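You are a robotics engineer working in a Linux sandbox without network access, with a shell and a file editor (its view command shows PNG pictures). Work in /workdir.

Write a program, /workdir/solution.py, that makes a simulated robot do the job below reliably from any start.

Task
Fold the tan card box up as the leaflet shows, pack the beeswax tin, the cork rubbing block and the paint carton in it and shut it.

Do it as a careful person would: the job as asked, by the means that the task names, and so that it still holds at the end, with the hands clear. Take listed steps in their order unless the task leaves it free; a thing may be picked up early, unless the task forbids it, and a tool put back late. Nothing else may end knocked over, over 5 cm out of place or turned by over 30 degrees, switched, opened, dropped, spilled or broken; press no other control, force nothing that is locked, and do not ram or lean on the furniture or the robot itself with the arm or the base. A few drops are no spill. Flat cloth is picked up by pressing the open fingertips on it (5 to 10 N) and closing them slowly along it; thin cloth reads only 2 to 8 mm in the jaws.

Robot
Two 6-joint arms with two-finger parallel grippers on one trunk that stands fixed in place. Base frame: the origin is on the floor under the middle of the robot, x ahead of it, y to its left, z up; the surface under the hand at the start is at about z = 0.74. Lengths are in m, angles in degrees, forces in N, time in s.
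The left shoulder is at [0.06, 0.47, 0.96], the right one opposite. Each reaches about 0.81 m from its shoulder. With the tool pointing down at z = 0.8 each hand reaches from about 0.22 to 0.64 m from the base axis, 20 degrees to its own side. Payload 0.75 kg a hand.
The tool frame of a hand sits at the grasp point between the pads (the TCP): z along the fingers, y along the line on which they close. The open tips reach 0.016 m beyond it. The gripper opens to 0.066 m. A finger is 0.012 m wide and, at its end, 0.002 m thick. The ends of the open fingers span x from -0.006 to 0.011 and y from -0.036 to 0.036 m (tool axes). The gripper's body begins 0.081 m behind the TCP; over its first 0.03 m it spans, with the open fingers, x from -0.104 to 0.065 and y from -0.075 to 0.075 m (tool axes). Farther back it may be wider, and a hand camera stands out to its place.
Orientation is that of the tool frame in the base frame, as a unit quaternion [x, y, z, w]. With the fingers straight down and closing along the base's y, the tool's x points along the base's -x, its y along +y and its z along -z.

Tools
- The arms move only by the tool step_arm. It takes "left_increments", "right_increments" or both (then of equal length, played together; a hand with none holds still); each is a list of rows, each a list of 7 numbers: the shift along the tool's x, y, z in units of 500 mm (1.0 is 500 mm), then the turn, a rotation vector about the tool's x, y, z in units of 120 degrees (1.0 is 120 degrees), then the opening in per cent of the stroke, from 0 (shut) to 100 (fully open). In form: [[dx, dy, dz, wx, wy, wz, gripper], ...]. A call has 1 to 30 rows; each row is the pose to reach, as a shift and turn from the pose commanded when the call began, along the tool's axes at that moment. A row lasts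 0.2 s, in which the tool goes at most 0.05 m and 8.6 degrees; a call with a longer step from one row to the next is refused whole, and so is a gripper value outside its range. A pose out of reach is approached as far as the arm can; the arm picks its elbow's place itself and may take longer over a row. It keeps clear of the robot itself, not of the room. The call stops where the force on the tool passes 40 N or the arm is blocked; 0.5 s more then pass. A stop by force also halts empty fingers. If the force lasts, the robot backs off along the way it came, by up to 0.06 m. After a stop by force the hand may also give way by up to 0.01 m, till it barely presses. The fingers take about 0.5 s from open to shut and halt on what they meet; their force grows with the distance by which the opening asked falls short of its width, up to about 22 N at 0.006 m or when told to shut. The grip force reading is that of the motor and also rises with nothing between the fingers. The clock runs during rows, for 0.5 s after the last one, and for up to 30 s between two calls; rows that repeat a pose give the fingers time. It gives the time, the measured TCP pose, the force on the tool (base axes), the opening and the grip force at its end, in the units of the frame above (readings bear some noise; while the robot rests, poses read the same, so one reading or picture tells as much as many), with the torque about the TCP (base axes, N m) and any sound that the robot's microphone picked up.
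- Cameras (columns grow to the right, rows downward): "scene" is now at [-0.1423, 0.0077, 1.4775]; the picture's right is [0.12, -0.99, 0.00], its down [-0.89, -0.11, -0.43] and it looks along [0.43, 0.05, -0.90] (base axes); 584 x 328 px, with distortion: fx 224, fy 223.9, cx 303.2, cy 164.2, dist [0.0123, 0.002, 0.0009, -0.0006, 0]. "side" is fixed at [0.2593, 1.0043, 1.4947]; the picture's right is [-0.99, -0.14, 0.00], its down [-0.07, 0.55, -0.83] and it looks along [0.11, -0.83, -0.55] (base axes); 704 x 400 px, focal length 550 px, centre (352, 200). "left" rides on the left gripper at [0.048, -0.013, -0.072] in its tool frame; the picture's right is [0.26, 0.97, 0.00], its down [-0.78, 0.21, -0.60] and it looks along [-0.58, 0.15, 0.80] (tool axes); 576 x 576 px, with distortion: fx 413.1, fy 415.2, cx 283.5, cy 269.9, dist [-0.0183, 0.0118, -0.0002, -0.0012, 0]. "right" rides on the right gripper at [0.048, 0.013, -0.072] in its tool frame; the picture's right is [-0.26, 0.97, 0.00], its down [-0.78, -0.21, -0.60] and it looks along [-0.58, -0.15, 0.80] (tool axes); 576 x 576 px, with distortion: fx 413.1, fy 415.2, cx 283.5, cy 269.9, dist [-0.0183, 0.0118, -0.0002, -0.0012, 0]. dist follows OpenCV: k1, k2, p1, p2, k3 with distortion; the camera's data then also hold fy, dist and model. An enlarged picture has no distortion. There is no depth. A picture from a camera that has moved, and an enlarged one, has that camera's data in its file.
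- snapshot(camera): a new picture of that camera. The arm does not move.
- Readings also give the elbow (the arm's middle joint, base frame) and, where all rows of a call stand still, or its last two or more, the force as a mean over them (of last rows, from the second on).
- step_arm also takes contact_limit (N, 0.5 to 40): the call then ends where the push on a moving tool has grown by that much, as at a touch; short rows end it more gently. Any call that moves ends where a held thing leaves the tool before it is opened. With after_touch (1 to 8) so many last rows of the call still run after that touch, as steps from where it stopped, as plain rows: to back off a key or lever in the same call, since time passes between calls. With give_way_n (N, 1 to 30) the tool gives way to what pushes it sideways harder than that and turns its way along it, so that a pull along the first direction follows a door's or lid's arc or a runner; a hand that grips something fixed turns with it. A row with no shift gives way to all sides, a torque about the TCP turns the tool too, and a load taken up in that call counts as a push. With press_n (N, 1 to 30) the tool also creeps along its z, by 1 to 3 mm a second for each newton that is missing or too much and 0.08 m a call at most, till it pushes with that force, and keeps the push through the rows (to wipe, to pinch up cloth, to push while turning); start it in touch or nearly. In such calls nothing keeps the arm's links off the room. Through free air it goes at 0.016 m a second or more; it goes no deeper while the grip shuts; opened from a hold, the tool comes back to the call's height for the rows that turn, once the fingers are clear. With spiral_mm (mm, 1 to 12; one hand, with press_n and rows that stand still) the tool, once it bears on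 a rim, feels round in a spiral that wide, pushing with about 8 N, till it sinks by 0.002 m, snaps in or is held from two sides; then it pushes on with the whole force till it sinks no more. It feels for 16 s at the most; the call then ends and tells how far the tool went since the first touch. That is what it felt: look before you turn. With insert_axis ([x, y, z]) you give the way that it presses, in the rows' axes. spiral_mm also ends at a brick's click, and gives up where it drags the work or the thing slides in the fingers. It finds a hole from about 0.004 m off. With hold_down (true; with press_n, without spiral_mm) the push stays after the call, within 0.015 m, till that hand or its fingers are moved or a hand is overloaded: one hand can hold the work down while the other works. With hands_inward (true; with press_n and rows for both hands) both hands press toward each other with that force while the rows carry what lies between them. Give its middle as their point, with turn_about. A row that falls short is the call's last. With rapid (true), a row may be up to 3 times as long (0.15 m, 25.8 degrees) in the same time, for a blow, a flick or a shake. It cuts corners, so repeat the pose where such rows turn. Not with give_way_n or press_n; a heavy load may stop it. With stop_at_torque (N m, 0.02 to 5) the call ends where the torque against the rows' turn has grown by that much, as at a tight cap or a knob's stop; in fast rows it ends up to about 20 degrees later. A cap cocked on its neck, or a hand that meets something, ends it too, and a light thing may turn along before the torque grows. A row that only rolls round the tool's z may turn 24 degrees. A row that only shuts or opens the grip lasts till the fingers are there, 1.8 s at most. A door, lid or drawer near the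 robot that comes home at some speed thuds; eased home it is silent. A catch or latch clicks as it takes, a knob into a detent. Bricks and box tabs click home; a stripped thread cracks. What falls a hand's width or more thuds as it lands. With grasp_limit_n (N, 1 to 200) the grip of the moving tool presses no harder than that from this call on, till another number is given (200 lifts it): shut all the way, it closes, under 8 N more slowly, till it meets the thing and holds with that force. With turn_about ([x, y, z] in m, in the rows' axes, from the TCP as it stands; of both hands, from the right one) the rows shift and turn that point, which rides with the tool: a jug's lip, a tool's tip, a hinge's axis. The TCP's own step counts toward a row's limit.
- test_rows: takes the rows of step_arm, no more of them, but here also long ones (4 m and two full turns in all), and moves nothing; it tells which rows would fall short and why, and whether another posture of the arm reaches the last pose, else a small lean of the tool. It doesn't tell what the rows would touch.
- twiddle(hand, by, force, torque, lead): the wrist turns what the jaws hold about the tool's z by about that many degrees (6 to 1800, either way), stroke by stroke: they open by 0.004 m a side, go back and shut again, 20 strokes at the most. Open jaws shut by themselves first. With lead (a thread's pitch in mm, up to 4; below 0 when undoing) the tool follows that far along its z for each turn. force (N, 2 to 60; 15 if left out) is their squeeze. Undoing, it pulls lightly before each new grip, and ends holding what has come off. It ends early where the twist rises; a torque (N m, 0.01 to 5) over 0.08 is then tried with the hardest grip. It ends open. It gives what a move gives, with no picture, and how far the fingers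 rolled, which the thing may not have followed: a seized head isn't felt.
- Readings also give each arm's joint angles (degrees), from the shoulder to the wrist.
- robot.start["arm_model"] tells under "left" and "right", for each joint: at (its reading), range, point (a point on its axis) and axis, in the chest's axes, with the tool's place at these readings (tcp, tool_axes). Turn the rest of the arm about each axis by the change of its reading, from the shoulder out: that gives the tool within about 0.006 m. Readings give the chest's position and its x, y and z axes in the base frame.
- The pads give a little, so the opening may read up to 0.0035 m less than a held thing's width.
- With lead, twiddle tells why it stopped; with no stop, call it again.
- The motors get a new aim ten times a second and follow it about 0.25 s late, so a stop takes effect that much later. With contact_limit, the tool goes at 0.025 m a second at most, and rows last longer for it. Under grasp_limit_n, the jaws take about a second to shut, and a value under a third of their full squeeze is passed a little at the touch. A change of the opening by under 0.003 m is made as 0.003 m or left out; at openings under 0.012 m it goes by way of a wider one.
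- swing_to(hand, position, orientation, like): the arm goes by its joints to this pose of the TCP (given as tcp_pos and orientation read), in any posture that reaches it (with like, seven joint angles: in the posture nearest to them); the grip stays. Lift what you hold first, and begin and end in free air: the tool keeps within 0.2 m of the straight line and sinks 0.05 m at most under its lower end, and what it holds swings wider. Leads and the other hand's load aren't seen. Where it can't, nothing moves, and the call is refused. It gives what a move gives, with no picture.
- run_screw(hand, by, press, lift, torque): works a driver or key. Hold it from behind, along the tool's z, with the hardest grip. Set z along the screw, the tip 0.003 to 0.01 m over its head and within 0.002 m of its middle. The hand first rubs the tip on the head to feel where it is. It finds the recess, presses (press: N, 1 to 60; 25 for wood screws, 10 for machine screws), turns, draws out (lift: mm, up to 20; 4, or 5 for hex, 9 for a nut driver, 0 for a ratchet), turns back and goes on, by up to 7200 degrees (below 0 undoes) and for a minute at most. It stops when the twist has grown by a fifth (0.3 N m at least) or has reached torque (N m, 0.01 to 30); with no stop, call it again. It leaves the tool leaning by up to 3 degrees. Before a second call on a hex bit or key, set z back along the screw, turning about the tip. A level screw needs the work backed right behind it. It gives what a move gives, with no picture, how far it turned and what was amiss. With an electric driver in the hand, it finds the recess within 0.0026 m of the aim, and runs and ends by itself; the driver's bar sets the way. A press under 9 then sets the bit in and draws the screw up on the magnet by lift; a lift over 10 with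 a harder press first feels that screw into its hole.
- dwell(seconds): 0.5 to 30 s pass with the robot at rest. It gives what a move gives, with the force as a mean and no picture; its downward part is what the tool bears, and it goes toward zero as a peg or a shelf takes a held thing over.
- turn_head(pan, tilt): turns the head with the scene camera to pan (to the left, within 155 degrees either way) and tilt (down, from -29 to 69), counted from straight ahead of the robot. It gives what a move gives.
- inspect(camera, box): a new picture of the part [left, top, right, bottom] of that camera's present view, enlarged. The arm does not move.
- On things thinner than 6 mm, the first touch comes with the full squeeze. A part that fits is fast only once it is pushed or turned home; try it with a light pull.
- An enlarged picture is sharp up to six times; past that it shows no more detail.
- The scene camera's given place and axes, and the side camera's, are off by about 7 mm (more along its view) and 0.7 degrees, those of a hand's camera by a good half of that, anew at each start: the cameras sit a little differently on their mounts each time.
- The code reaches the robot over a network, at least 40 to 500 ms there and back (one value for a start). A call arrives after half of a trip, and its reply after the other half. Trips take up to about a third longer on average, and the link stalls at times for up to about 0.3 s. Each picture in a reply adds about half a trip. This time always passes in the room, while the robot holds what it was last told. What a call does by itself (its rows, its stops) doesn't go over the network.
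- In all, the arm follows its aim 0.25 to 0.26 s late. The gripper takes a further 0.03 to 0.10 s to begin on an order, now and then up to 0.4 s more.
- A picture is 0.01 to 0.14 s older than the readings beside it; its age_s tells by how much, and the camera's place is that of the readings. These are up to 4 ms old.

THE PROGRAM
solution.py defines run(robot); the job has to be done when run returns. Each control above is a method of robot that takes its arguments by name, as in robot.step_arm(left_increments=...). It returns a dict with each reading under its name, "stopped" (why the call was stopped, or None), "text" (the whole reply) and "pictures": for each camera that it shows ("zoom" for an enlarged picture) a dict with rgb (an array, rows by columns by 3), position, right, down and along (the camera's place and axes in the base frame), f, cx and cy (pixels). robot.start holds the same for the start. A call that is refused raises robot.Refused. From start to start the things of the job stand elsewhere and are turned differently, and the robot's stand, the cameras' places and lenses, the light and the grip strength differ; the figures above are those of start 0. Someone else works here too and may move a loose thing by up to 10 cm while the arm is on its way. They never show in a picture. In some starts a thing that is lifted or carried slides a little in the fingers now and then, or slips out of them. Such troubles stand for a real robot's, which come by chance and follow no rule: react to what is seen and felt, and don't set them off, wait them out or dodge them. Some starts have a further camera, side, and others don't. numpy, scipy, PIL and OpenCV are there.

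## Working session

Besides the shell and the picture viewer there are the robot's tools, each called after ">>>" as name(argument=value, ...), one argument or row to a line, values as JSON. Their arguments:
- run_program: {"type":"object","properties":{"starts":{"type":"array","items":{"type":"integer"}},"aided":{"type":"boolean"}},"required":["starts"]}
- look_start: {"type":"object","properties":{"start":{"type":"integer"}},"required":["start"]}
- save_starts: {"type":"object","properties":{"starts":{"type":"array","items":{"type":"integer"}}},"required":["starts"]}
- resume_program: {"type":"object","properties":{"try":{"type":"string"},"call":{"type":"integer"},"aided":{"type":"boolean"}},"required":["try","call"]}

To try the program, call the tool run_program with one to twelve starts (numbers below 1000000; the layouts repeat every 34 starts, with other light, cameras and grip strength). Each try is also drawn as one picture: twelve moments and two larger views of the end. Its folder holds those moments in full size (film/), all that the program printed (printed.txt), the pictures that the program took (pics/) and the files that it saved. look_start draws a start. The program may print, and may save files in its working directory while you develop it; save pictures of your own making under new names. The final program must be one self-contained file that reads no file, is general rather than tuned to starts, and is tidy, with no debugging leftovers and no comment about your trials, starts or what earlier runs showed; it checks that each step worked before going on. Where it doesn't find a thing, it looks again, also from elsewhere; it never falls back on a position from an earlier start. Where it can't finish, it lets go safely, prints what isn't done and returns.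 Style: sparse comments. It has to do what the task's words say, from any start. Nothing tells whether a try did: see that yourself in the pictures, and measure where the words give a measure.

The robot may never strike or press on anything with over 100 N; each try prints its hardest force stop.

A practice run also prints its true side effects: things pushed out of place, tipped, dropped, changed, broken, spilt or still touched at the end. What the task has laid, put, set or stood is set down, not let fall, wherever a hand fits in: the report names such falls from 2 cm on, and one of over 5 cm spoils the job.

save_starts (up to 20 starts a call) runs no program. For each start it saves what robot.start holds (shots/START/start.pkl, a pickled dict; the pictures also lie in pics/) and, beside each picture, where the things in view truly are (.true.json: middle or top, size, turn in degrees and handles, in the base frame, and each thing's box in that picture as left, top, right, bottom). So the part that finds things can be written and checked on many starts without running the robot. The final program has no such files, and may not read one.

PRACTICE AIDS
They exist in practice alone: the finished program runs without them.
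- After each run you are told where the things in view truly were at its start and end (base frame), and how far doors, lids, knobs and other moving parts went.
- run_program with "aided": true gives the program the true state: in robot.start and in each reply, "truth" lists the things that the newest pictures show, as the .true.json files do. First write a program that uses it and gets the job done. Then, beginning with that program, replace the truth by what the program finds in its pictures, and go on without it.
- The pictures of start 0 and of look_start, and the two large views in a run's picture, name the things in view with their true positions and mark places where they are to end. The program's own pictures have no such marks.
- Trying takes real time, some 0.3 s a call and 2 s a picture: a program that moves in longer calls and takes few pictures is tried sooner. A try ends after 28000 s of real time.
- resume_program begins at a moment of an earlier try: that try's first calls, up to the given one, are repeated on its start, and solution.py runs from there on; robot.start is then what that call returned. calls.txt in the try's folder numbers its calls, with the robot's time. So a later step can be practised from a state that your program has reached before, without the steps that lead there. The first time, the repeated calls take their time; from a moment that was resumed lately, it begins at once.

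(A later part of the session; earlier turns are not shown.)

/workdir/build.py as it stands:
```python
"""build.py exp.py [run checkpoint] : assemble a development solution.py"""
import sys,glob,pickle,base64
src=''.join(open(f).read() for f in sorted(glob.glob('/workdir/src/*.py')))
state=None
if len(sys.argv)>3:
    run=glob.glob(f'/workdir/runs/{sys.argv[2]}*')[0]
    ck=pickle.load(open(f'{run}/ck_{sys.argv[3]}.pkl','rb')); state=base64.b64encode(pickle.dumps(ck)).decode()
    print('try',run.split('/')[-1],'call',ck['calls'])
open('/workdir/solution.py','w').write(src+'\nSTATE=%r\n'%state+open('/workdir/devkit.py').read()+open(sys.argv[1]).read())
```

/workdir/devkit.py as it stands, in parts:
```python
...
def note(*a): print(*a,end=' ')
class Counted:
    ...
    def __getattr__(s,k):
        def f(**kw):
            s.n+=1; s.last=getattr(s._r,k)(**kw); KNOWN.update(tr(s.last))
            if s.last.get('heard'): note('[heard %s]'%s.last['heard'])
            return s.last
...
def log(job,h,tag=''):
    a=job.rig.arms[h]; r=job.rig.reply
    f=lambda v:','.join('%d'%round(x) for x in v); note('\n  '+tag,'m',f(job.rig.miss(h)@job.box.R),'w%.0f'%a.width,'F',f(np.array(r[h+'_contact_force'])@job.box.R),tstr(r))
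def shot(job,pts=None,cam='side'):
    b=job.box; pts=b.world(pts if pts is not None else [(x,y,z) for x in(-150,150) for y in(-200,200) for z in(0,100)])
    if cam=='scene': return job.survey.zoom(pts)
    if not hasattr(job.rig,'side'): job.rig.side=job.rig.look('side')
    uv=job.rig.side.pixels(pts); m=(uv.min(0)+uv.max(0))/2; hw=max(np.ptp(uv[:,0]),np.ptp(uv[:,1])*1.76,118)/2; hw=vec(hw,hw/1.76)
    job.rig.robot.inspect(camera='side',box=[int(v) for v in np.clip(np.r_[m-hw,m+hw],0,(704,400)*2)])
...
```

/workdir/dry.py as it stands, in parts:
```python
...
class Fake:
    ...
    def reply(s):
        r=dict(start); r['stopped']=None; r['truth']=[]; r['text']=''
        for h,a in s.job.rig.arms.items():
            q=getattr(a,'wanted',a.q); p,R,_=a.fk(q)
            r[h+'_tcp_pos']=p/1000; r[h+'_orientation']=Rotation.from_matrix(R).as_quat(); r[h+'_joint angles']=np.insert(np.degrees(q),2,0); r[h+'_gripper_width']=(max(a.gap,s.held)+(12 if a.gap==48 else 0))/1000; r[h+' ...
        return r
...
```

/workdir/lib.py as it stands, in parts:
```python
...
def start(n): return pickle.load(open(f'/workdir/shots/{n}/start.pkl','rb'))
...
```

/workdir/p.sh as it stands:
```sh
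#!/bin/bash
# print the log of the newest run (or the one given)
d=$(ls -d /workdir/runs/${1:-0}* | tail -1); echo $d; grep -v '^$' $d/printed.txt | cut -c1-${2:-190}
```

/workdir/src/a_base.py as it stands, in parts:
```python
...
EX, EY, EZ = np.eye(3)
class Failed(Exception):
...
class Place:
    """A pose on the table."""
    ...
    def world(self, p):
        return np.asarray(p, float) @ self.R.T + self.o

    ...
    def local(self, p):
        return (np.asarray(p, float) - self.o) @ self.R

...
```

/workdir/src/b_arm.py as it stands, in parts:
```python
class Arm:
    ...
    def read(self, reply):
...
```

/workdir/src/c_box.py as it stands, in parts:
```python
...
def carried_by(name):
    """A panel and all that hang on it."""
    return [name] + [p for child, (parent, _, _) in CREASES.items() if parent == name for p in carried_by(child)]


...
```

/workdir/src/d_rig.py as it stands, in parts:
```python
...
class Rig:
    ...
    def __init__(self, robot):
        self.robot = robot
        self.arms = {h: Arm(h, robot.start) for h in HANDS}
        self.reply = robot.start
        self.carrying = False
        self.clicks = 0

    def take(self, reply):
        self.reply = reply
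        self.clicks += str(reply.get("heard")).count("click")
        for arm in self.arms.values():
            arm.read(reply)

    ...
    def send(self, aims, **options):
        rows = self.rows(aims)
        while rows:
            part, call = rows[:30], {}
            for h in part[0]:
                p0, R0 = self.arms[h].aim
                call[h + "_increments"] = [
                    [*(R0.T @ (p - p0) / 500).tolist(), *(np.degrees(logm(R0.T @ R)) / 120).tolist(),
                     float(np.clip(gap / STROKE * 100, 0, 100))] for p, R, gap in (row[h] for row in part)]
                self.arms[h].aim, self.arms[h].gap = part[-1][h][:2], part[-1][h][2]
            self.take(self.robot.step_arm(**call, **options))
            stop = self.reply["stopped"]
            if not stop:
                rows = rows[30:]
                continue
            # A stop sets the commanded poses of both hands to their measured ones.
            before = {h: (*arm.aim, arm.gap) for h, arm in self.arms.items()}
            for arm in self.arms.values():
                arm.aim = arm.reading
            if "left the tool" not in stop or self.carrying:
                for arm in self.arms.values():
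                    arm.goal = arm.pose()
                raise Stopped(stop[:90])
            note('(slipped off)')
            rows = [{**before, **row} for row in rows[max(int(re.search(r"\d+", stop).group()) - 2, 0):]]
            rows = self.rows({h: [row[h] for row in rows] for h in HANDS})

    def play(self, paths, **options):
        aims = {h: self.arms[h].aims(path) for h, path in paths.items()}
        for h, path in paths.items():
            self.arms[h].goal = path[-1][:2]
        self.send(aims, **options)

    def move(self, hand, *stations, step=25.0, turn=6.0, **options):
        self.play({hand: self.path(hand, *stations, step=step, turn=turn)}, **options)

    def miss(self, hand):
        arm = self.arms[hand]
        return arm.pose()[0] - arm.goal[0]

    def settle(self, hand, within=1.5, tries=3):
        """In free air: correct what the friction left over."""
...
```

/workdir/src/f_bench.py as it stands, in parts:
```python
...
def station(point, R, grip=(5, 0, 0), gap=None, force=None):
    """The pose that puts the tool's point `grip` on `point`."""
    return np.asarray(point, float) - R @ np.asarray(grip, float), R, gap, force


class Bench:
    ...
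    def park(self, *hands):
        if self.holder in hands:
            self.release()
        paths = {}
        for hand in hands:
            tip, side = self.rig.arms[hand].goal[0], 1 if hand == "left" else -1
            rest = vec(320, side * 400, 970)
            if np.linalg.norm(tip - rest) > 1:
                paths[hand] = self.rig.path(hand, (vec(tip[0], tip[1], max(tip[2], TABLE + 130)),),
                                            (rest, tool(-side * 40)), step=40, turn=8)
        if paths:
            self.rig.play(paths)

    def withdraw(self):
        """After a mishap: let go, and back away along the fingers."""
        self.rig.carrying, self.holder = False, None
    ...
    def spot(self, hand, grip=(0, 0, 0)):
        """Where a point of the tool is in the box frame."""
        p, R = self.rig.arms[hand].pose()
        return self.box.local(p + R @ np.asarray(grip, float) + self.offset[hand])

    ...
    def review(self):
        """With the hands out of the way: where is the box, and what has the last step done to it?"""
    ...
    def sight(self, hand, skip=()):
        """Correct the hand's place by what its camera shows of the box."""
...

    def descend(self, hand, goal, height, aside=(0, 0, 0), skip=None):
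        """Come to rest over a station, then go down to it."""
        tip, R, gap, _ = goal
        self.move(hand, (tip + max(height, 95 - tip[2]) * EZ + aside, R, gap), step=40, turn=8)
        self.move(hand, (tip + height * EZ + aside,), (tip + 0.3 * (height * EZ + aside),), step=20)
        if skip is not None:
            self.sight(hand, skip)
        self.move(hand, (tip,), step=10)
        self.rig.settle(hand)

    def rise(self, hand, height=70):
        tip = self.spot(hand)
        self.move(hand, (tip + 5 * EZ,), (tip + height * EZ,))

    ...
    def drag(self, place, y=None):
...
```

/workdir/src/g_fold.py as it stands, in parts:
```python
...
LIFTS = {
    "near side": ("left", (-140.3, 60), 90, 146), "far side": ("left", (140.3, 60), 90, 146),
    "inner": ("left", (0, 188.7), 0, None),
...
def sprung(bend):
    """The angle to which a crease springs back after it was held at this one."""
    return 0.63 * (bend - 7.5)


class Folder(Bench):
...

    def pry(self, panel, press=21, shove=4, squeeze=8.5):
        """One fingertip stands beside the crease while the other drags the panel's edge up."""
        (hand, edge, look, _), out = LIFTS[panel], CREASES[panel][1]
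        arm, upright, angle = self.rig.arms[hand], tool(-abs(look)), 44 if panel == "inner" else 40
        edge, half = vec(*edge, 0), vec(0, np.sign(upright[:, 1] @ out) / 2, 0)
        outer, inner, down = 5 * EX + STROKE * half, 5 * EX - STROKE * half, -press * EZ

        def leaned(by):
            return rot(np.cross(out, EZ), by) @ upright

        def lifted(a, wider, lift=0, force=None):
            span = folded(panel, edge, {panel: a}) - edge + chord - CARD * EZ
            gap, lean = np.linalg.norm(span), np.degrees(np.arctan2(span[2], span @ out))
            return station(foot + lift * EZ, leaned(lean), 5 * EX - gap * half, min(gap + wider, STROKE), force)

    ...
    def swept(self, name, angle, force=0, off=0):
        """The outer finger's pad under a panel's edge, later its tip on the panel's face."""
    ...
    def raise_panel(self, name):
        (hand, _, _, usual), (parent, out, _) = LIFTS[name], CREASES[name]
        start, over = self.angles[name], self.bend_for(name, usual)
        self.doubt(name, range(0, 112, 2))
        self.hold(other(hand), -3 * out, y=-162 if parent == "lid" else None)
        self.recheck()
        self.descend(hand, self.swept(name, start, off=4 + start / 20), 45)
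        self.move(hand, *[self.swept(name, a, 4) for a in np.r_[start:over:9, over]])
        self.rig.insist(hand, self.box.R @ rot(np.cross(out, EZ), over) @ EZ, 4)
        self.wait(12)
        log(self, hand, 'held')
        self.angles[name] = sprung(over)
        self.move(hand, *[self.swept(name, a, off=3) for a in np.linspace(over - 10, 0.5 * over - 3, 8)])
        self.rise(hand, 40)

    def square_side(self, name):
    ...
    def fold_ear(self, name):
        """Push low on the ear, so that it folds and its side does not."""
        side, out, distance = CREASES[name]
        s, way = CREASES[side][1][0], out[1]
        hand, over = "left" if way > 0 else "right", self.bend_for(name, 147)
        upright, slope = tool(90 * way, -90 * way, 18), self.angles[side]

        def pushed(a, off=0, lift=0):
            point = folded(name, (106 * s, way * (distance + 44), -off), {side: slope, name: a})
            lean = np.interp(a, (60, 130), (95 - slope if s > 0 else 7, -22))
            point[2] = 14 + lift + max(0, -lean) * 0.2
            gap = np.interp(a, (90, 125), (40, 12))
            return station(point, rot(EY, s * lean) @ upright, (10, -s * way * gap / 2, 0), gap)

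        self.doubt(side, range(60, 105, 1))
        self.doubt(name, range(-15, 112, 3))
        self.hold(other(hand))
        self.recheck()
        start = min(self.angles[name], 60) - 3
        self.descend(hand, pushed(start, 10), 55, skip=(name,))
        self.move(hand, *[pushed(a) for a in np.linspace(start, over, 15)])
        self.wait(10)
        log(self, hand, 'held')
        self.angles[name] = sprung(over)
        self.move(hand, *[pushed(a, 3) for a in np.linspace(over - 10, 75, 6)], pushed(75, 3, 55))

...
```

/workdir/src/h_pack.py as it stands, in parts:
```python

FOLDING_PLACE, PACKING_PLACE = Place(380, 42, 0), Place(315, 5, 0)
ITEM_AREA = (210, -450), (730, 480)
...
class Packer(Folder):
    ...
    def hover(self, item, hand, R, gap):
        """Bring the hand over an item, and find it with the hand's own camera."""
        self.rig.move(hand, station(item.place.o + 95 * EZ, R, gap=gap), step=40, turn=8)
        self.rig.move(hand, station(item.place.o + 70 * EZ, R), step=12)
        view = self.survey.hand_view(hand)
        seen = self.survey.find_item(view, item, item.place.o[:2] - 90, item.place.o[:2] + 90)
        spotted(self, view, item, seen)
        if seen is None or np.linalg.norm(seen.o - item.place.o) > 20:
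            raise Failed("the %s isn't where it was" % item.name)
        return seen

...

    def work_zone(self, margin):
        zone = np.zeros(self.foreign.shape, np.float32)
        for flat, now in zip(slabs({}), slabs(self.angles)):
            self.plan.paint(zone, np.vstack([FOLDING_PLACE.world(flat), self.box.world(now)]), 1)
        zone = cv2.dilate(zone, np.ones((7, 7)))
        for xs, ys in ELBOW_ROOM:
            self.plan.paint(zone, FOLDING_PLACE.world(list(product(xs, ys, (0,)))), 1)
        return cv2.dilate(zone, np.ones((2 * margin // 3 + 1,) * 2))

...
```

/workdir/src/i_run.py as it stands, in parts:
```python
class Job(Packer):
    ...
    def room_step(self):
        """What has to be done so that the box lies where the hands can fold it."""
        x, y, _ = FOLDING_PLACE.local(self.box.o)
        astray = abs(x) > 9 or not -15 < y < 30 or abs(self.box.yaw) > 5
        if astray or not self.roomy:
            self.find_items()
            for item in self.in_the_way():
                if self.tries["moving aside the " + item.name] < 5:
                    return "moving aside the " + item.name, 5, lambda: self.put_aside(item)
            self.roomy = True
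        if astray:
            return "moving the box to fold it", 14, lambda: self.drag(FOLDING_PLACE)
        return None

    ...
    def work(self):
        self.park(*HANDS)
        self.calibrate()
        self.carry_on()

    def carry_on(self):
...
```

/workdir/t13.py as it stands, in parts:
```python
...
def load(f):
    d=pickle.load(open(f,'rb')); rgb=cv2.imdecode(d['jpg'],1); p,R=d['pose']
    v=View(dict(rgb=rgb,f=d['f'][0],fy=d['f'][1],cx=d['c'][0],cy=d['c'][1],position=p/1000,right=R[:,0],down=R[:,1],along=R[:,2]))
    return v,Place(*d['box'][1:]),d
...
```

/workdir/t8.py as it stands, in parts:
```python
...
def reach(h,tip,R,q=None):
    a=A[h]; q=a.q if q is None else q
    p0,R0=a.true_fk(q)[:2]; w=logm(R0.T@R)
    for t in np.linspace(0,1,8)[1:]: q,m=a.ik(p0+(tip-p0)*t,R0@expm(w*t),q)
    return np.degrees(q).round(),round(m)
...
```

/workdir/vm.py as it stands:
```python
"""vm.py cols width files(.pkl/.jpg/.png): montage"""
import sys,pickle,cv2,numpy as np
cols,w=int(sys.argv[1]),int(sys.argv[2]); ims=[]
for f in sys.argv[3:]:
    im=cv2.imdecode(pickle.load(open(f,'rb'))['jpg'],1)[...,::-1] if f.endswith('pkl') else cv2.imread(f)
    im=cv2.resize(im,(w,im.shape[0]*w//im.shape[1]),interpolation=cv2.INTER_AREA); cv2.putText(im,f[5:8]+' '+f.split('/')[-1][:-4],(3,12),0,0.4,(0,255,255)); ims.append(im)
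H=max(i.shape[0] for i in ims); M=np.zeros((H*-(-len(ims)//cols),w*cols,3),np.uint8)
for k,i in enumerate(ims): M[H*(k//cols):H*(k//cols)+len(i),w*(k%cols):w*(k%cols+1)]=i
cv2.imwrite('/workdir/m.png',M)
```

View /workdir/m.png

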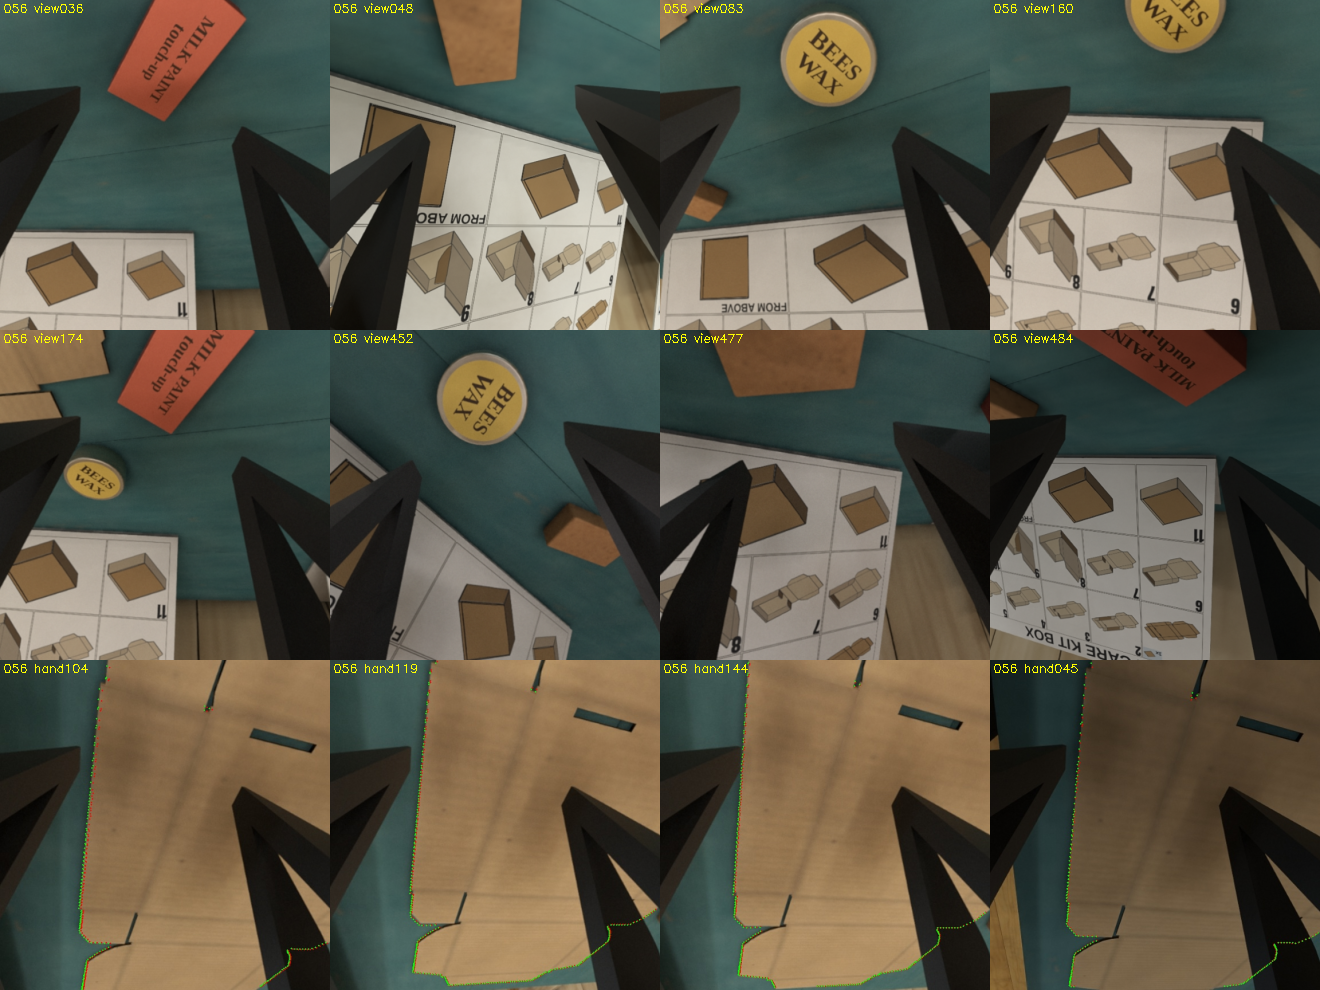

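```bash
cd /workdir && grep -l -i "short\|reach" runs/*/printed.txt | head; grep -h -i "short" runs/*/printed.txt | head -5 | cut -c1-400; python3 - <<'EOF'
import pickle
s=pickle.load(open('/workdir/shots/0/start.pkl','rb')); print(list(s)); print(s['text'][:900])
EOF
```

```text
runs/003_start4/printed.txt
runs/005_start4/printed.txt
runs/022_start7/printed.txt
runs/025_start7/printed.txt
runs/026_start7/printed.txt
runs/037_start7/printed.txt
runs/040_start7/printed.txt
{'stopped': None, 'text': 'left hand would fall short: row 2, 3 (row 2: joint 2 at its end (1 is at the shoulder); short by 0.072 m and 0.0 degrees; no clear posture reaches the last pose from here)', 'left hand would fall short': 'row 2, 3 (row 2: joint 2 at its end (1 is at the shoulder); short by 0.072 m and 0.0 degrees; no clear posture reaches the last pose from here)', 'truth': [{'name': 'ta
['stopped', 'text', 'clock', 'left_tcp_pos', 'left_orientation', 'left_contact_force', 'left_torque', 'left_gripper_width', 'left_finger_force', 'left_joint angles', 'left_elbow', 'right_tcp_pos', 'right_orientation', 'right_contact_force', 'right_torque', 'right_gripper_width', 'right_finger_force', 'right_joint angles', 'right_elbow', 'chest position', 'chest axes', 'head pan, tilt', 'pictures', 'arm_model']
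clock: 0.0
left_tcp_pos: [0.3666, 0.2624, 1.0578]
left_orientation: [0.0, 1.0, 0.003, -0.003]
left_contact_force: [-0.5, -0.7, 0.0]
left_torque: [-0.01, -0.01, 0.0]
left_gripper_width: 0.0659
left_finger_force: 0.0
left_joint angles: [34.1, 2.4, 0.0, 87.6, 0.0, 90.6, 34.0]
left_elbow: [0.12, 0.43, 1.2572]
right_tcp_pos: [0.3338, -0.1185, 0.9804]
right_orientation: [-0.001, 1.0, -0.005, -0.003]
right_contact_force: [-0.8, 0.7, -0.6]
right_torque: [0.01, -0.01, 0.02]
right_gripper_width: 0.0659
right_finger_force: 0.1
right_joint angles: [52.1, 18.4, 0.0, 80.3, -0.1, 81.9, 52.0]
right_elbow: [0.1529, -0.3512, 1.2259]
chest position: [0.0002, -0.0001, 0.96]
chest axes: [[1.0, 0.0, 0.0], [0.0, 1.0, 0.0], [0.0, 0.0, 1.0]]
head pan, tilt: [6.8, 64.2]
```

```bash
cd /workdir && python3 - <<'EOF'
s=open('devkit.py').read()
s=s.replace("            if s.last.get('heard')","""            for key in s.last:
                if key not in s.start and key not in('heard','truth','stopped','text','pictures') and not key.startswith(('left_','right_')): note('{%s: %s}'%(key,str(s.last[key])[:150]))
            for line in s.last.get('text','').splitlines():
                if line.split(':')[0] not in s.last and k=='step_arm': note('{%s}'%line[:200])
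            if s.last.get('heard')""")
open('devkit.py','w').write(s)
EOF
cat > exp.py <<'EOF'
def experiment(job,at):
    job.pry('near side'); job.park('left'); log(job,'left','parked'); print(job.rig.reply['text'])
EOF
python3 build.py exp.py 056_start0 101
```

```text
try 056_start0 call 101
```

>>> resume_program(
  try="056_start0",
  call=101,
  aided=true,
)

```text
start 0: the program ran to its end; ended at 222 s after 15 calls; force stops 0; side effects: none; picture: runs/057_start0/film.png
truly, at the start (base frame, m): tan card box middle [0.313, -0.031, 0.741], turned -178.0 degrees; beeswax tin middle [0.497, 0.124, 0.75], turned 24.0 degrees; tan card box inside top [0.313, -0.032, 0.743], turned -178.0 degrees; cork rubbing block middle [0.568, -0.062, 0.75], turned -152.0 degrees; paint carton middle [0.464, 0.262, 0.75], turned -45.0 degrees; tan card box back wall middle [0.317, -0.142, 0.741], turned to -0.0 degrees (shut 90.0, open 0.0); tan card box left back ear middle [0.433, -0.137, 0.741], turned to 0.0 degrees (shut 90.0, open 0.0); tan card box lid middle [0.321, -0.248, 0.741], turned to 0.0 degrees (shut 90.0, open 0.0); tan card box left side middle [0.429, -0.026, 0.741], turned to 0.0 degrees (shut 90.0, open 0.0); tan card box right back ear middle [0.201, -0.146, 0.741], turned to 0.0 degrees (shut 90.0, open 0.0); tan card box left lid wing middle [0.427, -0.247, 0.741], turned to 0.0 degrees (shut 90.0, open 0.0); tan card box right side middle [0.197, -0.035, 0.741], turned to 0.0 degrees (shut 90.0, open 0.0); tan card box right lid wing middle [0.215, -0.255, 0.741], turned to 0.0 degrees (shut 90.0, open 0.0); tan card box front wall middle [0.308, 0.08, 0.741], turned to -0.0 degrees (shut 90.0, open 0.0); tan card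 box left front ear middle [0.424, 0.086, 0.741], turned to -0.0 degrees (shut 90.0, open 0.0); tan card box lid flap middle [0.325, -0.349, 0.741], turned to 0.0 degrees (shut 90.0, open 0.0)
truly, at the end (base frame, m): tan card box middle [0.375, 0.036, 0.741], turned -180.0 degrees; beeswax tin middle [0.573, 0.188, 0.75], turned 34.0 degrees; tan card box inside top [0.375, 0.034, 0.743], turned -180.0 degrees; cork rubbing block middle [0.568, -0.062, 0.75], turned -152.0 degrees; paint carton middle [0.491, 0.273, 0.75], turned -42.0 degrees; tan card box lid flap middle [0.376, -0.283, 0.742], turned to 0.0 degrees (shut 90.0, open 0.0); tapered walnut key middle [0.532, 0.411, 0.757], turned -90.0 degrees; tapered walnut key middle [0.532, 0.453, 0.757], turned -90.0 degrees; tan card box inner wall middle [0.374, 0.202, 0.742], turned to -0.0 degrees (shut 90.0, open 0.0); tapered walnut key middle [0.532, 0.495, 0.757], turned -90.0 degrees; tan card box right lid wing middle [0.27, -0.185, 0.742], turned to 0.1 degrees (shut 90.0, open 0.0); tan card box lid middle [0.376, -0.182, 0.741], turned to -0.0 degrees (shut 90.0, open 0.0); tan card box wall top middle [0.374, 0.175, 0.742], turned to 0.0 degrees (shut 90.0, open 0.0); pin rest middle [0.532, 0.495, 0.747], turned -90.0 degrees; walnut treadle bar middle [0.532, 0.537, 0.756], turned -90.0 degrees; tan card box right front ear middle [0.26, 0.148, 0.749], turned to 0.3 degrees (shut 90.0, open 0.0)
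truly, parts that move: tan card box back wall turns from 90 (shut) to 0 (open) degrees: -0 at the start, -0 to 0.1 on the way, -0 at the end; tan card box left back ear turns from 90 (shut) to 0 (open) degrees: 0 at the start, 0 to 0.3 on the way, 0.3 at the end; tan card box lid turns from 90 (shut) to 0 (open) degrees: 0 at the start, -0.1 to 0 on the way, -0 at the end; tan card box left side turns from 90 (shut) to 0 (open) degrees: 0 at the start, 0 to 0.4 on the way, 0.4 at the end; tan card box right back ear turns from 90 (shut) to 0 (open) degrees: 0 at the start, 0 to 0.2 on the way, 0.2 at the end; tan card box left lid wing turns from 90 (shut) to 0 (open) degrees: 0 at the start, 0 to 0 on the way, 0 at the end; tan card box right side turns from 90 (shut) to 0 (open) degrees: 0 at the start, 0 to 38.5 on the way, 18.1 at the end; tan card box right lid wing turns from 90 (shut) to 0 (open) degrees: 0 at the start, 0 to 0.1 on the way, 0.1 at the end
s z of: [140.0, -200.0]} {left joints allow a turn about the tool's z of: [140.0, -200.0]} 
  parked m -4,-4,-1 w61 F 1,0,-5 box=375,36,0 clock: 222.0
left_tcp_pos: [0.3171, 0.398, 0.9856]
left_orientation: [0.365, 0.931, 0.005, 0.012]
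left_contact_force: [1.2, -0.1, -5.0]
left_torque: [-0.16, -0.22, 0.01]
left_gripper_width: 0.0608
left_finger_force: 0.2
left_joint angles: [16.0, -16.4, 0.0, 121.7, -0.6, 73.2, -26.6]
left_elbow: [0.034, 0.478, 1.2649]
right_tcp_pos: [0.3188, -0.4031, 0.9794]
right_orientation: [-0.345, 0.938, 0.007, 0.005]
right_contact_force: [2.6, 0.8, -0.4]
right_torque: [-0.01, 0.03, -0.02]
right_gripper_width: 0.0449
right_finger_force: 0.1
right_joint angles: [13.8, -15.2, 0.0, 121.9, 0.9, 73.0, -26.9]
right_elbow: [0.0391, -0.475, 1.265]
left joints allow a turn about the tool's z of: [140.0, -200.0]
chest position: [0.0002, -0.0001, 0.96]
chest axes: [[1.0, 0.0, 0.0], [0.0, 1.0, 0.0], [0.0, 0.0, 1.0]]
head pan, tilt: [0.0, 51.9]

DONE
clock 222 real 49 cpu 1
```

```bash
cd /workdir && sed -i "s/not key.startswith(('left_','right_'))/not key.startswith(('left_','right_')) and 'joints allow' not in key/" devkit.py; ./p.sh 057 3000 | sed 's/{left joints allow[^}]*}//g' | head -5
```

```text
/workdir/runs/057_start0
  {taken: } sight 142 [ 1.2 -0.2  0.1]      land w65.9 g0 in 77.3,5.2 out 143.0,0.0 Fz13; {left hand out of reach, approached as far as the arm can: row 1 (row 1: the arm would meet the robot's body; short by 0.005 m and 1.0 degrees)}   shut w53.2 g8 in 88.6,2.4 out 141.7,-0.3 Fz17;  
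  up from 53 ff7 m 2,-1,0 w51 F -12,8,20 box=373,36,0 RS=38    
  parked m -4,-4,-1 w61 F 1,0,-5 box=375,36,0 clock: 222.0
left_tcp_pos: [0.3171, 0.398, 0.9856]
```

```bash
cd /workdir && sed -n '224,240p' runs/056_start7/calls.txt | tr '\n' ';'; ls runs/056_start7/hand2* ; cat > exp.py <<'EOF'
def experiment(job,at):
    mv=job.rig.send
    def send(aims,**o):
        try: mv(aims,**o)
        finally:
            for h in aims: log(job,h,h+str(job.spot(h)))
    job.rig.send=send
    try: job.fold_ear('near back ear')
    except Failed as e: print(e,job.rig.reply['text'][:600])
    shot(job); shot(job,cam='scene')
EOF
python3 build.py exp.py 056_start7 224
```

```text
224 445.1 s inspect;225 449.5 s step_arm;226 451.3 s step_arm;227 452.5 s step_arm;228 453.3 s step_arm;229 453.4 s inspect;230 457.6 s step_arm;231 459.1 s step_arm;232 459.2 s snapshot;233 460.6 s step_arm;234 462.2 s step_arm;235 463.8 s step_arm;236 468.3 s step_arm;237 468.4 s inspect;238 469.1 s inspect;239 473.8 s step_arm;240 475.6 s step_arm;runs/056_start7/hand232.jpg
runs/056_start7/hand246.jpg
runs/056_start7/hand262.jpg
runs/056_start7/hand275.jpg
runs/056_start7/hand287.jpg
try 056_start7 call 224
```

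>>> resume_program(
  try="056_start7",
  call=224,
  aided=true,
)

```text
start 7: the program ran to its end; ended at 461 s after 12 calls; force stops 1, the hardest at 42 N; side effects: kit is still touched; kit right back ear is still touched; picture: runs/058_start7/film.png
truly, at the start (base frame, m): tan card box middle [0.382, -0.002, 0.741], turned -179.0 degrees; beeswax tin middle [0.594, -0.267, 0.75], turned 9.0 degrees; tan card box inside top [0.382, -0.004, 0.743], turned -179.0 degrees; cork rubbing block middle [0.614, -0.112, 0.75], turned 108.0 degrees; paint carton middle [0.589, 0.057, 0.75], turned -151.0 degrees; tan card box front wall middle [0.38, 0.109, 0.741], turned to -0.0 degrees (shut 90.0, open 0.0); tan card box wall top middle [0.38, 0.137, 0.741], turned to -0.0 degrees (shut 90.0, open 0.0); tan card box right front ear middle [0.264, 0.108, 0.741], turned to -0.0 degrees (shut 90.0, open 0.0); tan card box right side middle [0.266, -0.005, 0.741], turned to 0.0 degrees (shut 90.0, open 0.0); tan card box inner wall middle [0.379, 0.164, 0.741], turned to -0.0 degrees (shut 90.0, open 0.0); tan card box left front ear middle [0.496, 0.112, 0.741], turned to -0.0 degrees (shut 90.0, open 0.0); tan card box left side middle [0.499, 0.0, 0.741], turned to 0.0 degrees (shut 90.0, open 0.0); tan card box back wall middle [0.385, -0.114, 0.741], turned to -0.0 degrees (shut 90.0, open 0.0); tan card box right lid wing middle [0.281, -0.225, 0.741], turned to 0.0 degrees (shut 90.0, open 0.0); tan card box right back ear middle [0.269, -0.115, 0.741], turned to 0.0 degrees (shut 90.0, open 0.0); tan card box lid middle [0.387, -0.22, 0.741], turned to 0.0 degrees (shut 90.0, open 0.0)
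truly, at the end (base frame, m): tan card box middle [0.378, 0.044, 0.741], turned 180.0 degrees; beeswax tin middle [0.594, -0.267, 0.75], turned 9.0 degrees; tan card box inside top [0.378, 0.042, 0.743], turned 180.0 degrees; cork rubbing block middle [0.614, -0.112, 0.75], turned 108.0 degrees; paint carton middle [0.589, 0.057, 0.75], turned -151.0 degrees; tan card box right back ear middle [0.282, -0.066, 0.766], turned to -7.3 degrees (shut 90.0, open 0.0); tan card box inner wall middle [0.379, 0.124, 0.767], turned to 96.3 degrees (shut 90.0, open 0.0); tan card box front wall middle [0.379, 0.131, 0.766], turned to 89.5 degrees (shut 90.0, open 0.0); tan card box wall top middle [0.379, 0.128, 0.791], turned to 82.8 degrees (shut 90.0, open 0.0); tan card box left front ear middle [0.442, 0.127, 0.767], turned to 89.6 degrees (shut 90.0, open 0.0); tan card box right front ear middle [0.316, 0.128, 0.767], turned to 89.6 degrees (shut 90.0, open 0.0); tan card box left side middle [0.47, 0.043, 0.766], turned to 88.9 degrees (shut 90.0, open 0.0); tan card box right side middle [0.286, 0.045, 0.766], turned to 88.8 degrees (shut 90.0, open 0.0); tan card box right lid wing middle [0.27, -0.176, 0.742], turned to 0.0 degrees (shut 90.0, open 0.0); tan card box back wall middle [0.377, -0.067, 0.742], turned to 0.4 degrees (shut 90.0, open 0.0); tan card box lid middle [0.376, -0.173, 0.742], turned to -0.5 degrees (shut 90.0, open 0.0)
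truly, parts that move: tan card box front wall turns from 90 (shut) to 0 (open) degrees: -0 at the start, -0.2 to 90.5 on the way, 89.5 at the end; tan card box wall top turns from 90 (shut) to 0 (open) degrees: -0 at the start, -0 to 97.4 on the way, 82.8 at the end; tan card box right front ear turns from 90 (shut) to 0 (open) degrees: -0 at the start, -27.9 to 144.8 on the way, 89.6 at the end; tan card box right side turns from 90 (shut) to 0 (open) degrees: 0 at the start, 0 to 146.6 on the way, 88.8 at the end; tan card box inner wall turns from 90 (shut) to 0 (open) degrees: -0 at the start, -0.2 to 109.5 on the way, 96.3 at the end; tan card box left front ear turns from 90 (shut) to 0 (open) degrees: -0 at the start, -27.9 to 145.3 on the way, 89.6 at the end; tan card box left side turns from 90 (shut) to 0 (open) degrees: 0 at the start, 0 to 146.3 on the way, 88.9 at the end; tan card box back wall turns from 90 (shut) to 0 (open) degrees: -0 at the start, -0.2 to 0.5 on the way, 0.4 at the end
t at 42 N (the readings are from after the stop); the commanded pose is now the measured one} 
  right[ -78.7 -133.    41.9] m 0,0,0 w40 F -3,-3,2 box=378,44,0 RBE=-8 stopped in row 2 (right hand): the force on the tool passed its limit at 42 N (the reading clock: 460.4
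left_tcp_pos: [0.3717, 0.0662, 0.7533]
left_orientation: [-0.614, 0.742, -0.193, -0.187]
left_contact_force: [2.0, 1.2, 4.8]
left_torque: [0.03, 0.05, -0.06]
left_gripper_width: 0.0453
left_finger_force: 0.2
left_joint angles: [43.2, 40.6, 0.0, 98.0, 51.5, 31.1, 79.8]
left_elbow: [0.235, 0.3049, 1.149]
right_tcp_pos: [0.2977, -0.0975, 0.8017]
right_orientation: [0.686, 0.699, 0.186, -0.082]
right_contact_force: [-2.7, -3.2, 2.4]
right_torque: [0.28, -0.09, -0.08]
right_gripper_width: 0.0398
right_finger_force: 0.1
right_joint angles: [54.9, 22.7, 0.0, 117.1, 18.3, 18.2, 127.5]
rig
{taken: } {1.89 times; it has an f, cx and cy of its own: } {3.40 times; it has an f, cx and cy of its own: } 
DONE
clock 460 real 38 cpu 1
```

```bash
cd /workdir && ./p.sh 058 260 | head -12; python3 vm.py 3 440 runs/056_start7/hand232.jpg $(ls runs/058*/pics/*zoom*.png | tail -2)
```

```text
/workdir/runs/058_start7
  left[-0.3 15.4 92.6] m 0,3,0 w45 F -7,8,2 box=376,42,1 LS=89 RS=89 LFE=90 RFE=90 LBE=-12 RBE=-13 FW=89 WT=83 IW=96 
  left[-2.1 14.6  8.4] m -2,3,-2 w45 F -7,7,4  
  left[-1.8 15.4  3.4] m -2,3,1 w45 F -3,7,20  
  left[-1.8 15.6  3.5] m 0,0,2 w45 F 6,-6,16  
  right[ -86.6 -138.9   97.6] m -1,-3,3 w40 F -5,-7,1 FW=90 
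  right[ -84.4 -135.1   41.2] m 1,1,11 w40 F -2,-8,22 RBE=-11 {taken: } sight 52 [ 3.5 -0.6  3. ] {stops so far: 1, the hardest at 42 N} {stopped in row 2 (right hand): the force on the tool passed its limit at 42 N (the readings are from after the stop); the 
  right[ -78.7 -133.    41.9] m 0,0,0 w40 F -3,-3,2 box=378,44,0 RBE=-8 stopped in row 2 (right hand): the force on the tool passed its limit at 42 N (the reading clock: 460.4
left_tcp_pos: [0.3717, 0.0662, 0.7533]
left_orientation: [-0.614, 0.742, -0.193, -0.187]
left_contact_force: [2.0, 1.2, 4.8]
left_torque: [0.03, 0.05, -0.06]
```

View /workdir/m.png

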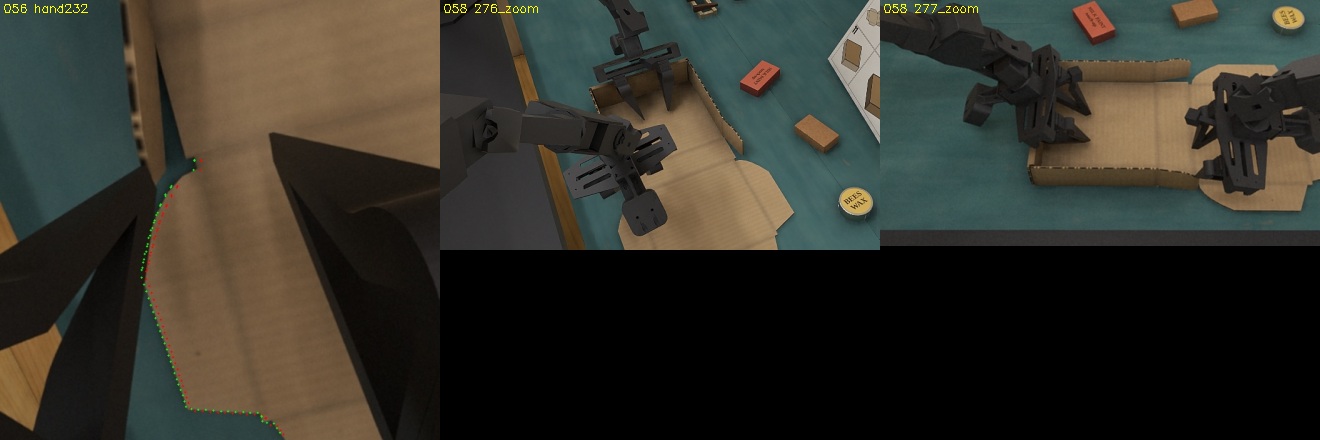

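```bash
cd /workdir && python3 - <<'EOF'
import re
def sub(f,a,b,n=1):
    s=open(f).read(); assert s.count(a)>=1,(f,a); open(f,'w').write(s.replace(a,b))
open('ed.py','w').write('''def sub(f,a,b):
    f='/workdir/'+f; s=open(f).read(); assert s.count(a)==1,(f,a,s.count(a)); open(f,'w').write(s.replace(a,b))
def between(f,a,b,new):
    f='/workdir/'+f; s=open(f).read(); i=s.index(a); j=s.index(b,i) if b else len(s); open(f,'w').write(s[:i]+new+s[j:])
''')
from ed import *
sub('src/d_rig.py','''            stop = self.reply["stopped"]
''','''            stop = self.reply["stopped"]
            self.note_shortfall()
''')
sub('src/d_rig.py','''    def play(self''','''    def note_shortfall(self):
        """Where a pose was out of reach, the robot's commanded pose is no longer the aim kept here."""
        for hand, short in re.findall(r"(\\w+) hand out of reach.*short by ([\\d.]+) m", self.reply["text"]):
            self.adrift.add(hand)
            note('(short %s)' % short)
            if float(short) > 0.012 and not self.reply["stopped"]:
                self.arms[hand].aim = self.arms[hand].reading
                raise Failed("the %s hand fell short of its aim" % hand)

    def realign(self, hand):
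        """In free air: make the commanded pose and the aim one again."""
        p, R = self.arms[hand].aim
        self.take(self.robot.swing_to(hand=hand, position=(p / 1000).tolist(),
                                      orientation=Rotation.from_matrix(R).as_quat().tolist()))
        self.adrift.discard(hand)

    def play(self''')
sub('src/d_rig.py','''        self.clicks = 0
''','''        self.adrift = set()
        self.clicks = 0
''')
sub('src/f_bench.py','''        if paths:
            self.rig.play(paths)
''','''        if paths:
            self.rig.play(paths)
        for hand in self.rig.adrift & set(hands):
            self.rig.realign(hand)
''')
between('src/f_bench.py','    def descend','    def rise','''    def descend(self, hand, goal, height, aside=(0, 0, 0), skip=None, pause=0.3):
        """Come to rest over a station, then go down to it. With `skip` the hand's camera corrects it on the way."""
        tip, R, gap, _ = goal
        self.move(hand, (tip + max(height, 95 - tip[2]) * EZ + aside, R, gap), step=40, turn=8)
        self.move(hand, (tip + height * EZ + aside,), (tip + pause * (height * EZ + aside),), step=20)
        self.expect_free(hand)
        if skip is not None:
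            self.sight(hand, skip)
        for stage in [tip + 0.5 * height * EZ] * (pause > 0.5) + [tip]:
            self.move(hand, (stage,), step=10)
            self.expect_free(hand)
        self.rig.settle(hand)

    def expect_free(self, hand):
        if self.rig.miss(hand)[2] > 8:
            raise Failed("something is in the %s hand's way" % hand)

'''.replace('stage','stop'))
sub('src/g_fold.py','self.descend(hand, pushed(start, 10), 55, skip=(name,))','self.descend(hand, pushed(start, 10), 64, skip=(name,), pause=0.75)')
sub('src/g_fold.py','''        self.angles[name] = sprung(over)
        self.move(hand, *[self.swept(name, a, off=3)''','''        self.angles[name] = sprung(over)
        for ear in carried_by(name)[1:]:
            self.angles[ear] = self.angles[ear] or -13
        self.move(hand, *[self.swept(name, a, off=3)''')
sub('src/g_fold.py','def pry(self, panel, press=21, shove=4, squeeze=8.5):','def pry(self, panel, press=23, shove=5, squeeze=9, skid=6):')
sub('src/g_fold.py','''            return station(foot + lift * EZ, leaned(lean)''','''            point = foot + lift * EZ - out * (skid if lift else min(a / 20, 1) * skid)
            return station(point, leaned(lean)''')
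sub('src/g_fold.py','(-140.3, 60)','(-140.3, 66)'); sub('src/g_fold.py','(140.3, 60)','(140.3, 66)')
sub('src/h_pack.py','''        self.rig.move(hand, station(item.place.o + 95 * EZ, R, gap=gap), step=40, turn=8)
        self.rig.move(hand, station(item.place.o + 70 * EZ, R), step=12)
''','''        point = item.place.o + 20 * EZ - 55 * R[:, 2] + 14 * R[:, 0]
        self.rig.move(hand, station(point + 30 * EZ, R, gap=gap), step=40, turn=8)
        self.rig.move(hand, station(point, R), step=12)
''')
sub('src/h_pack.py','FOLDING_PLACE, PACKING_PLACE = Place(380, 42, 0), Place(315, 5, 0)','FIRST_PLACE, FOLDING_PLACE, PACKING_PLACE = Place(394, 45, 0), Place(379, 45, 0), Place(315, 5, 0)')
sub('src/h_pack.py','np.vstack([FOLDING_PLACE.world(flat), self.box.world(now)])','np.vstack([place.world(flat), self.box.world(now)])')
sub('src/h_pack.py','''        zone = np.zeros(self.foreign.shape, np.float32)
''','''        zone, place = np.zeros(self.foreign.shape, np.float32), self.folding_place()
''')
sub('src/h_pack.py','zone = cv2.dilate(zone, np.ones((7, 7)))','zone = cv2.dilate(zone, np.ones((3, 3)))')
sub('src/h_pack.py','    def work_zone','''    def folding_place(self):
        """The near side can only be taken well away from the robot's body."""
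        return FIRST_PLACE if self.angles["near side"] < 50 else FOLDING_PLACE

    def work_zone''')
between('src/i_run.py','        x, y, _ = FOLDING_PLACE.local','        if astray or not','''        place = self.folding_place()
        x, y, _ = place.local(self.box.o)
        astray = abs(x) > 9 or not -15 < y < 30 or abs(self.box.yaw) > 5
''')
sub('src/i_run.py','self.drag(FOLDING_PLACE)','self.drag(place)')
sub('devkit.py',"if key not in s.start and key not in('heard',","if k=='step_arm' and key not in s.start and not key.startswith('stop') and key not in('heard',")
sub('devkit.py',"and k=='step_arm': note","and k=='step_arm' and not line.startswith('stop'): note")
EOF
cat > exp.py <<'EOF'
def experiment(job,at):
    for p in('near wing','far wing','flap'):
        for k in range(2):
            note('\n>>',p); job.pry(p); job.review()
            if job.angles[p]>9: break
    job.rig.realign('right'); log(job,'right')
EOF
python3 build.py exp.py 056_start7 272
```

```text
try 056_start7 call 272
```

>>> resume_program(
  try="056_start7",
  call=272,
  aided=true,
)

```text
start 7: the program ran to its end; ended at 663 s after 59 calls; force stops 1, the hardest at 46 N; side effects: none; picture: runs/059_start7/film.png
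truly, at the start (base frame, m): tan card box middle [0.382, -0.002, 0.741], turned -179.0 degrees; beeswax tin middle [0.594, -0.267, 0.75], turned 9.0 degrees; tan card box inside top [0.382, -0.004, 0.743], turned -179.0 degrees; cork rubbing block middle [0.614, -0.112, 0.75], turned 108.0 degrees; paint carton middle [0.589, 0.057, 0.75], turned -151.0 degrees; tan card box front wall middle [0.38, 0.109, 0.741], turned to -0.0 degrees (shut 90.0, open 0.0); tan card box wall top middle [0.38, 0.137, 0.741], turned to -0.0 degrees (shut 90.0, open 0.0); tan card box right front ear middle [0.264, 0.108, 0.741], turned to -0.0 degrees (shut 90.0, open 0.0); tan card box right side middle [0.266, -0.005, 0.741], turned to 0.0 degrees (shut 90.0, open 0.0); tan card box inner wall middle [0.379, 0.164, 0.741], turned to -0.0 degrees (shut 90.0, open 0.0); tan card box left front ear middle [0.496, 0.112, 0.741], turned to -0.0 degrees (shut 90.0, open 0.0); tan card box left side middle [0.499, 0.0, 0.741], turned to 0.0 degrees (shut 90.0, open 0.0); tan card box back wall middle [0.385, -0.114, 0.741], turned to -0.0 degrees (shut 90.0, open 0.0); tan card box right lid wing middle [0.281, -0.225, 0.741], turned to 0.0 degrees (shut 90.0, open 0.0); tan card box right back ear middle [0.269, -0.115, 0.741], turned to 0.0 degrees (shut 90.0, open 0.0); tan card box lid middle [0.387, -0.22, 0.741], turned to 0.0 degrees (shut 90.0, open 0.0)
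truly, at the end (base frame, m): tan card box middle [0.37, 0.06, 0.741], turned 179.0 degrees; beeswax tin middle [0.594, -0.267, 0.75], turned 9.0 degrees; tan card box inside top [0.37, 0.059, 0.743], turned 179.0 degrees; cork rubbing block middle [0.614, -0.112, 0.75], turned 108.0 degrees; paint carton middle [0.589, 0.057, 0.75], turned -151.0 degrees; tan card box lid flap middle [0.367, -0.257, 0.748], turned to 18.2 degrees (shut 90.0, open 0.0); tan card box wall top middle [0.371, 0.144, 0.791], turned to 82.8 degrees (shut 90.0, open 0.0); tan card box right lid wing middle [0.263, -0.159, 0.748], turned to 18.5 degrees (shut 90.0, open 0.0); tan card box lid middle [0.368, -0.157, 0.741], turned to 0.0 degrees (shut 90.0, open 0.0); tan card box front wall middle [0.371, 0.147, 0.766], turned to 89.5 degrees (shut 90.0, open 0.0); tapered walnut key middle [0.582, 0.395, 0.757], turned -90.0 degrees; tan card box inner wall middle [0.371, 0.14, 0.767], turned to 96.3 degrees (shut 90.0, open 0.0); brass pivot pin middle [0.579, 0.479, 0.756], turned -90.0 degrees; tapered walnut key middle [0.582, 0.353, 0.757], turned -90.0 degrees; walnut treadle bar middle [0.582, 0.437, 0.756], turned -90.0 degrees; pin rest middle [0.582, 0.395, 0.747], turned -90.0 degrees
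truly, parts that move: tan card box front wall turns from 90 (shut) to 0 (open) degrees: -0 at the start, -0 to 89.5 on the way, 89.5 at the end; tan card box wall top turns from 90 (shut) to 0 (open) degrees: -0 at the start, -0 to 82.8 on the way, 82.8 at the end; tan card box right front ear turns from 90 (shut) to 0 (open) degrees: -0 at the start, -0 to -0 on the way, -0 at the end; tan card box right side turns from 90 (shut) to 0 (open) degrees: 0 at the start, 0 to 88.9 on the way, 88.8 at the end; tan card box inner wall turns from 90 (shut) to 0 (open) degrees: -0 at the start, -0 to 96.3 on the way, 96.3 at the end; tan card box left front ear turns from 90 (shut) to 0 (open) degrees: -0 at the start, -0 to -0 on the way, -0 at the end; tan card box left side turns from 90 (shut) to 0 (open) degrees: 0 at the start, 0 to 88.9 on the way, 88.8 at the end; tan card box back wall turns from 90 (shut) to 0 (open) degrees: -0 at the start, -0.2 to 0.4 on the way, -0 at the end
.9,0.0 Fz11; shut w58.6 g9 in 71.4,2.2 out 130.0,-0.2 Fz26; 
  up from 59 ff7 m -2,-1,0 w55 F -16,-7,24 box=375,51,1 LS=89 RS=89 LBE=88 RBE=89 WT=83 RW=39 
  = (382,44,1.3) near wing 18(18) box=378,52,2 FW=90 IW=96 RW=18 
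>> far wing sight 64 [4.6 3.6 2. ] land w64.3 g0 in 64.8,5.2 out 128.9,0.1 Fz8; shut w63.4 g6 in 64.8,2.7 out 128.2,-0.1 Fz22; 
  up from 63 ff0 m -7,-1,-1 w48 F 6,3,23 box=375,51,1 LW=7 
  = (377,44,0.5) far wing 4(7) box=373,52,1 
>> far wing sight 72 [5.1 4.5 0.9] land w65.3 g0 in 64.5,5.2 out 129.6,0.0 Fz8; shut w62.2 g6 in 64.8,2.7 out 126.9,-0.2 Fz23; 
  up from 62 ff9 m -2,-1,1 w57 F 11,5,21 box=370,52,0 LW=47 
  = (373,44,-0.9) far wing 20(24) box=369,53,-1 LW=24 
>> flap sight 69 [5.5 5.1 9.3] land w65.9 g0 in 275.5,5.3 out 341.2,0.0 Fz11; shut w57.4 g9 in 278.4,2.6 out 335.7,-0.0 Fz21; 
  up from 57 ff7 m 0,-3,1 w54 F -7,-16,27 box=370,53,-1 FL=38 
  = (374,52,-0.9) flap 18(18) box=370,60,-1 FL=18 
   m -1,-3,-5 w64 F 5,-1,0  
DONE
clock 663 real 213 cpu 3
```

```bash
cd /workdir && ./p.sh
```

```text
/workdir/runs/059_start7
>> near wing sight 57 [5.7 1.5 2.5] land w65.9 g0 in 66.2,5.0 out 131.9,0.0 Fz11; shut w58.6 g9 in 71.4,2.2 out 130.0,-0.2 Fz26; 
  up from 59 ff7 m -2,-1,0 w55 F -16,-7,24 box=375,51,1 LS=89 RS=89 LBE=88 RBE=89 WT=83 RW=39 
  = (382,44,1.3) near wing 18(18) box=378,52,2 FW=90 IW=96 RW=18 
>> far wing sight 64 [4.6 3.6 2. ] land w64.3 g0 in 64.8,5.2 out 128.9,0.1 Fz8; shut w63.4 g6 in 64.8,2.7 out 128.2,-0.1 Fz22; 
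  up from 63 ff0 m -7,-1,-1 w48 F 6,3,23 box=375,51,1 LW=7 
  = (377,44,0.5) far wing 4(7) box=373,52,1 
>> far wing sight 72 [5.1 4.5 0.9] land w65.3 g0 in 64.5,5.2 out 129.6,0.0 Fz8; shut w62.2 g6 in 64.8,2.7 out 126.9,-0.2 Fz23; 
  up from 62 ff9 m -2,-1,1 w57 F 11,5,21 box=370,52,0 LW=47 
  = (373,44,-0.9) far wing 20(24) box=369,53,-1 LW=24 
>> flap sight 69 [5.5 5.1 9.3] land w65.9 g0 in 275.5,5.3 out 341.2,0.0 Fz11; shut w57.4 g9 in 278.4,2.6 out 335.7,-0.0 Fz21; 
  up from 57 ff7 m 0,-3,1 w54 F -7,-16,27 box=370,53,-1 FL=38 
  = (374,52,-0.9) flap 18(18) box=370,60,-1 FL=18 
   m -1,-3,-5 w64 F 5,-1,0  
DONE
clock 663 real 213 cpu 3 
```

```bash
cd /workdir && cat > exp.py <<'EOF'
def experiment(job,at):
    job.carry_on() if at else job.work()
EOF
python3 build.py exp.py 056_start7 473
```

```text
try 056_start7 call 473
```

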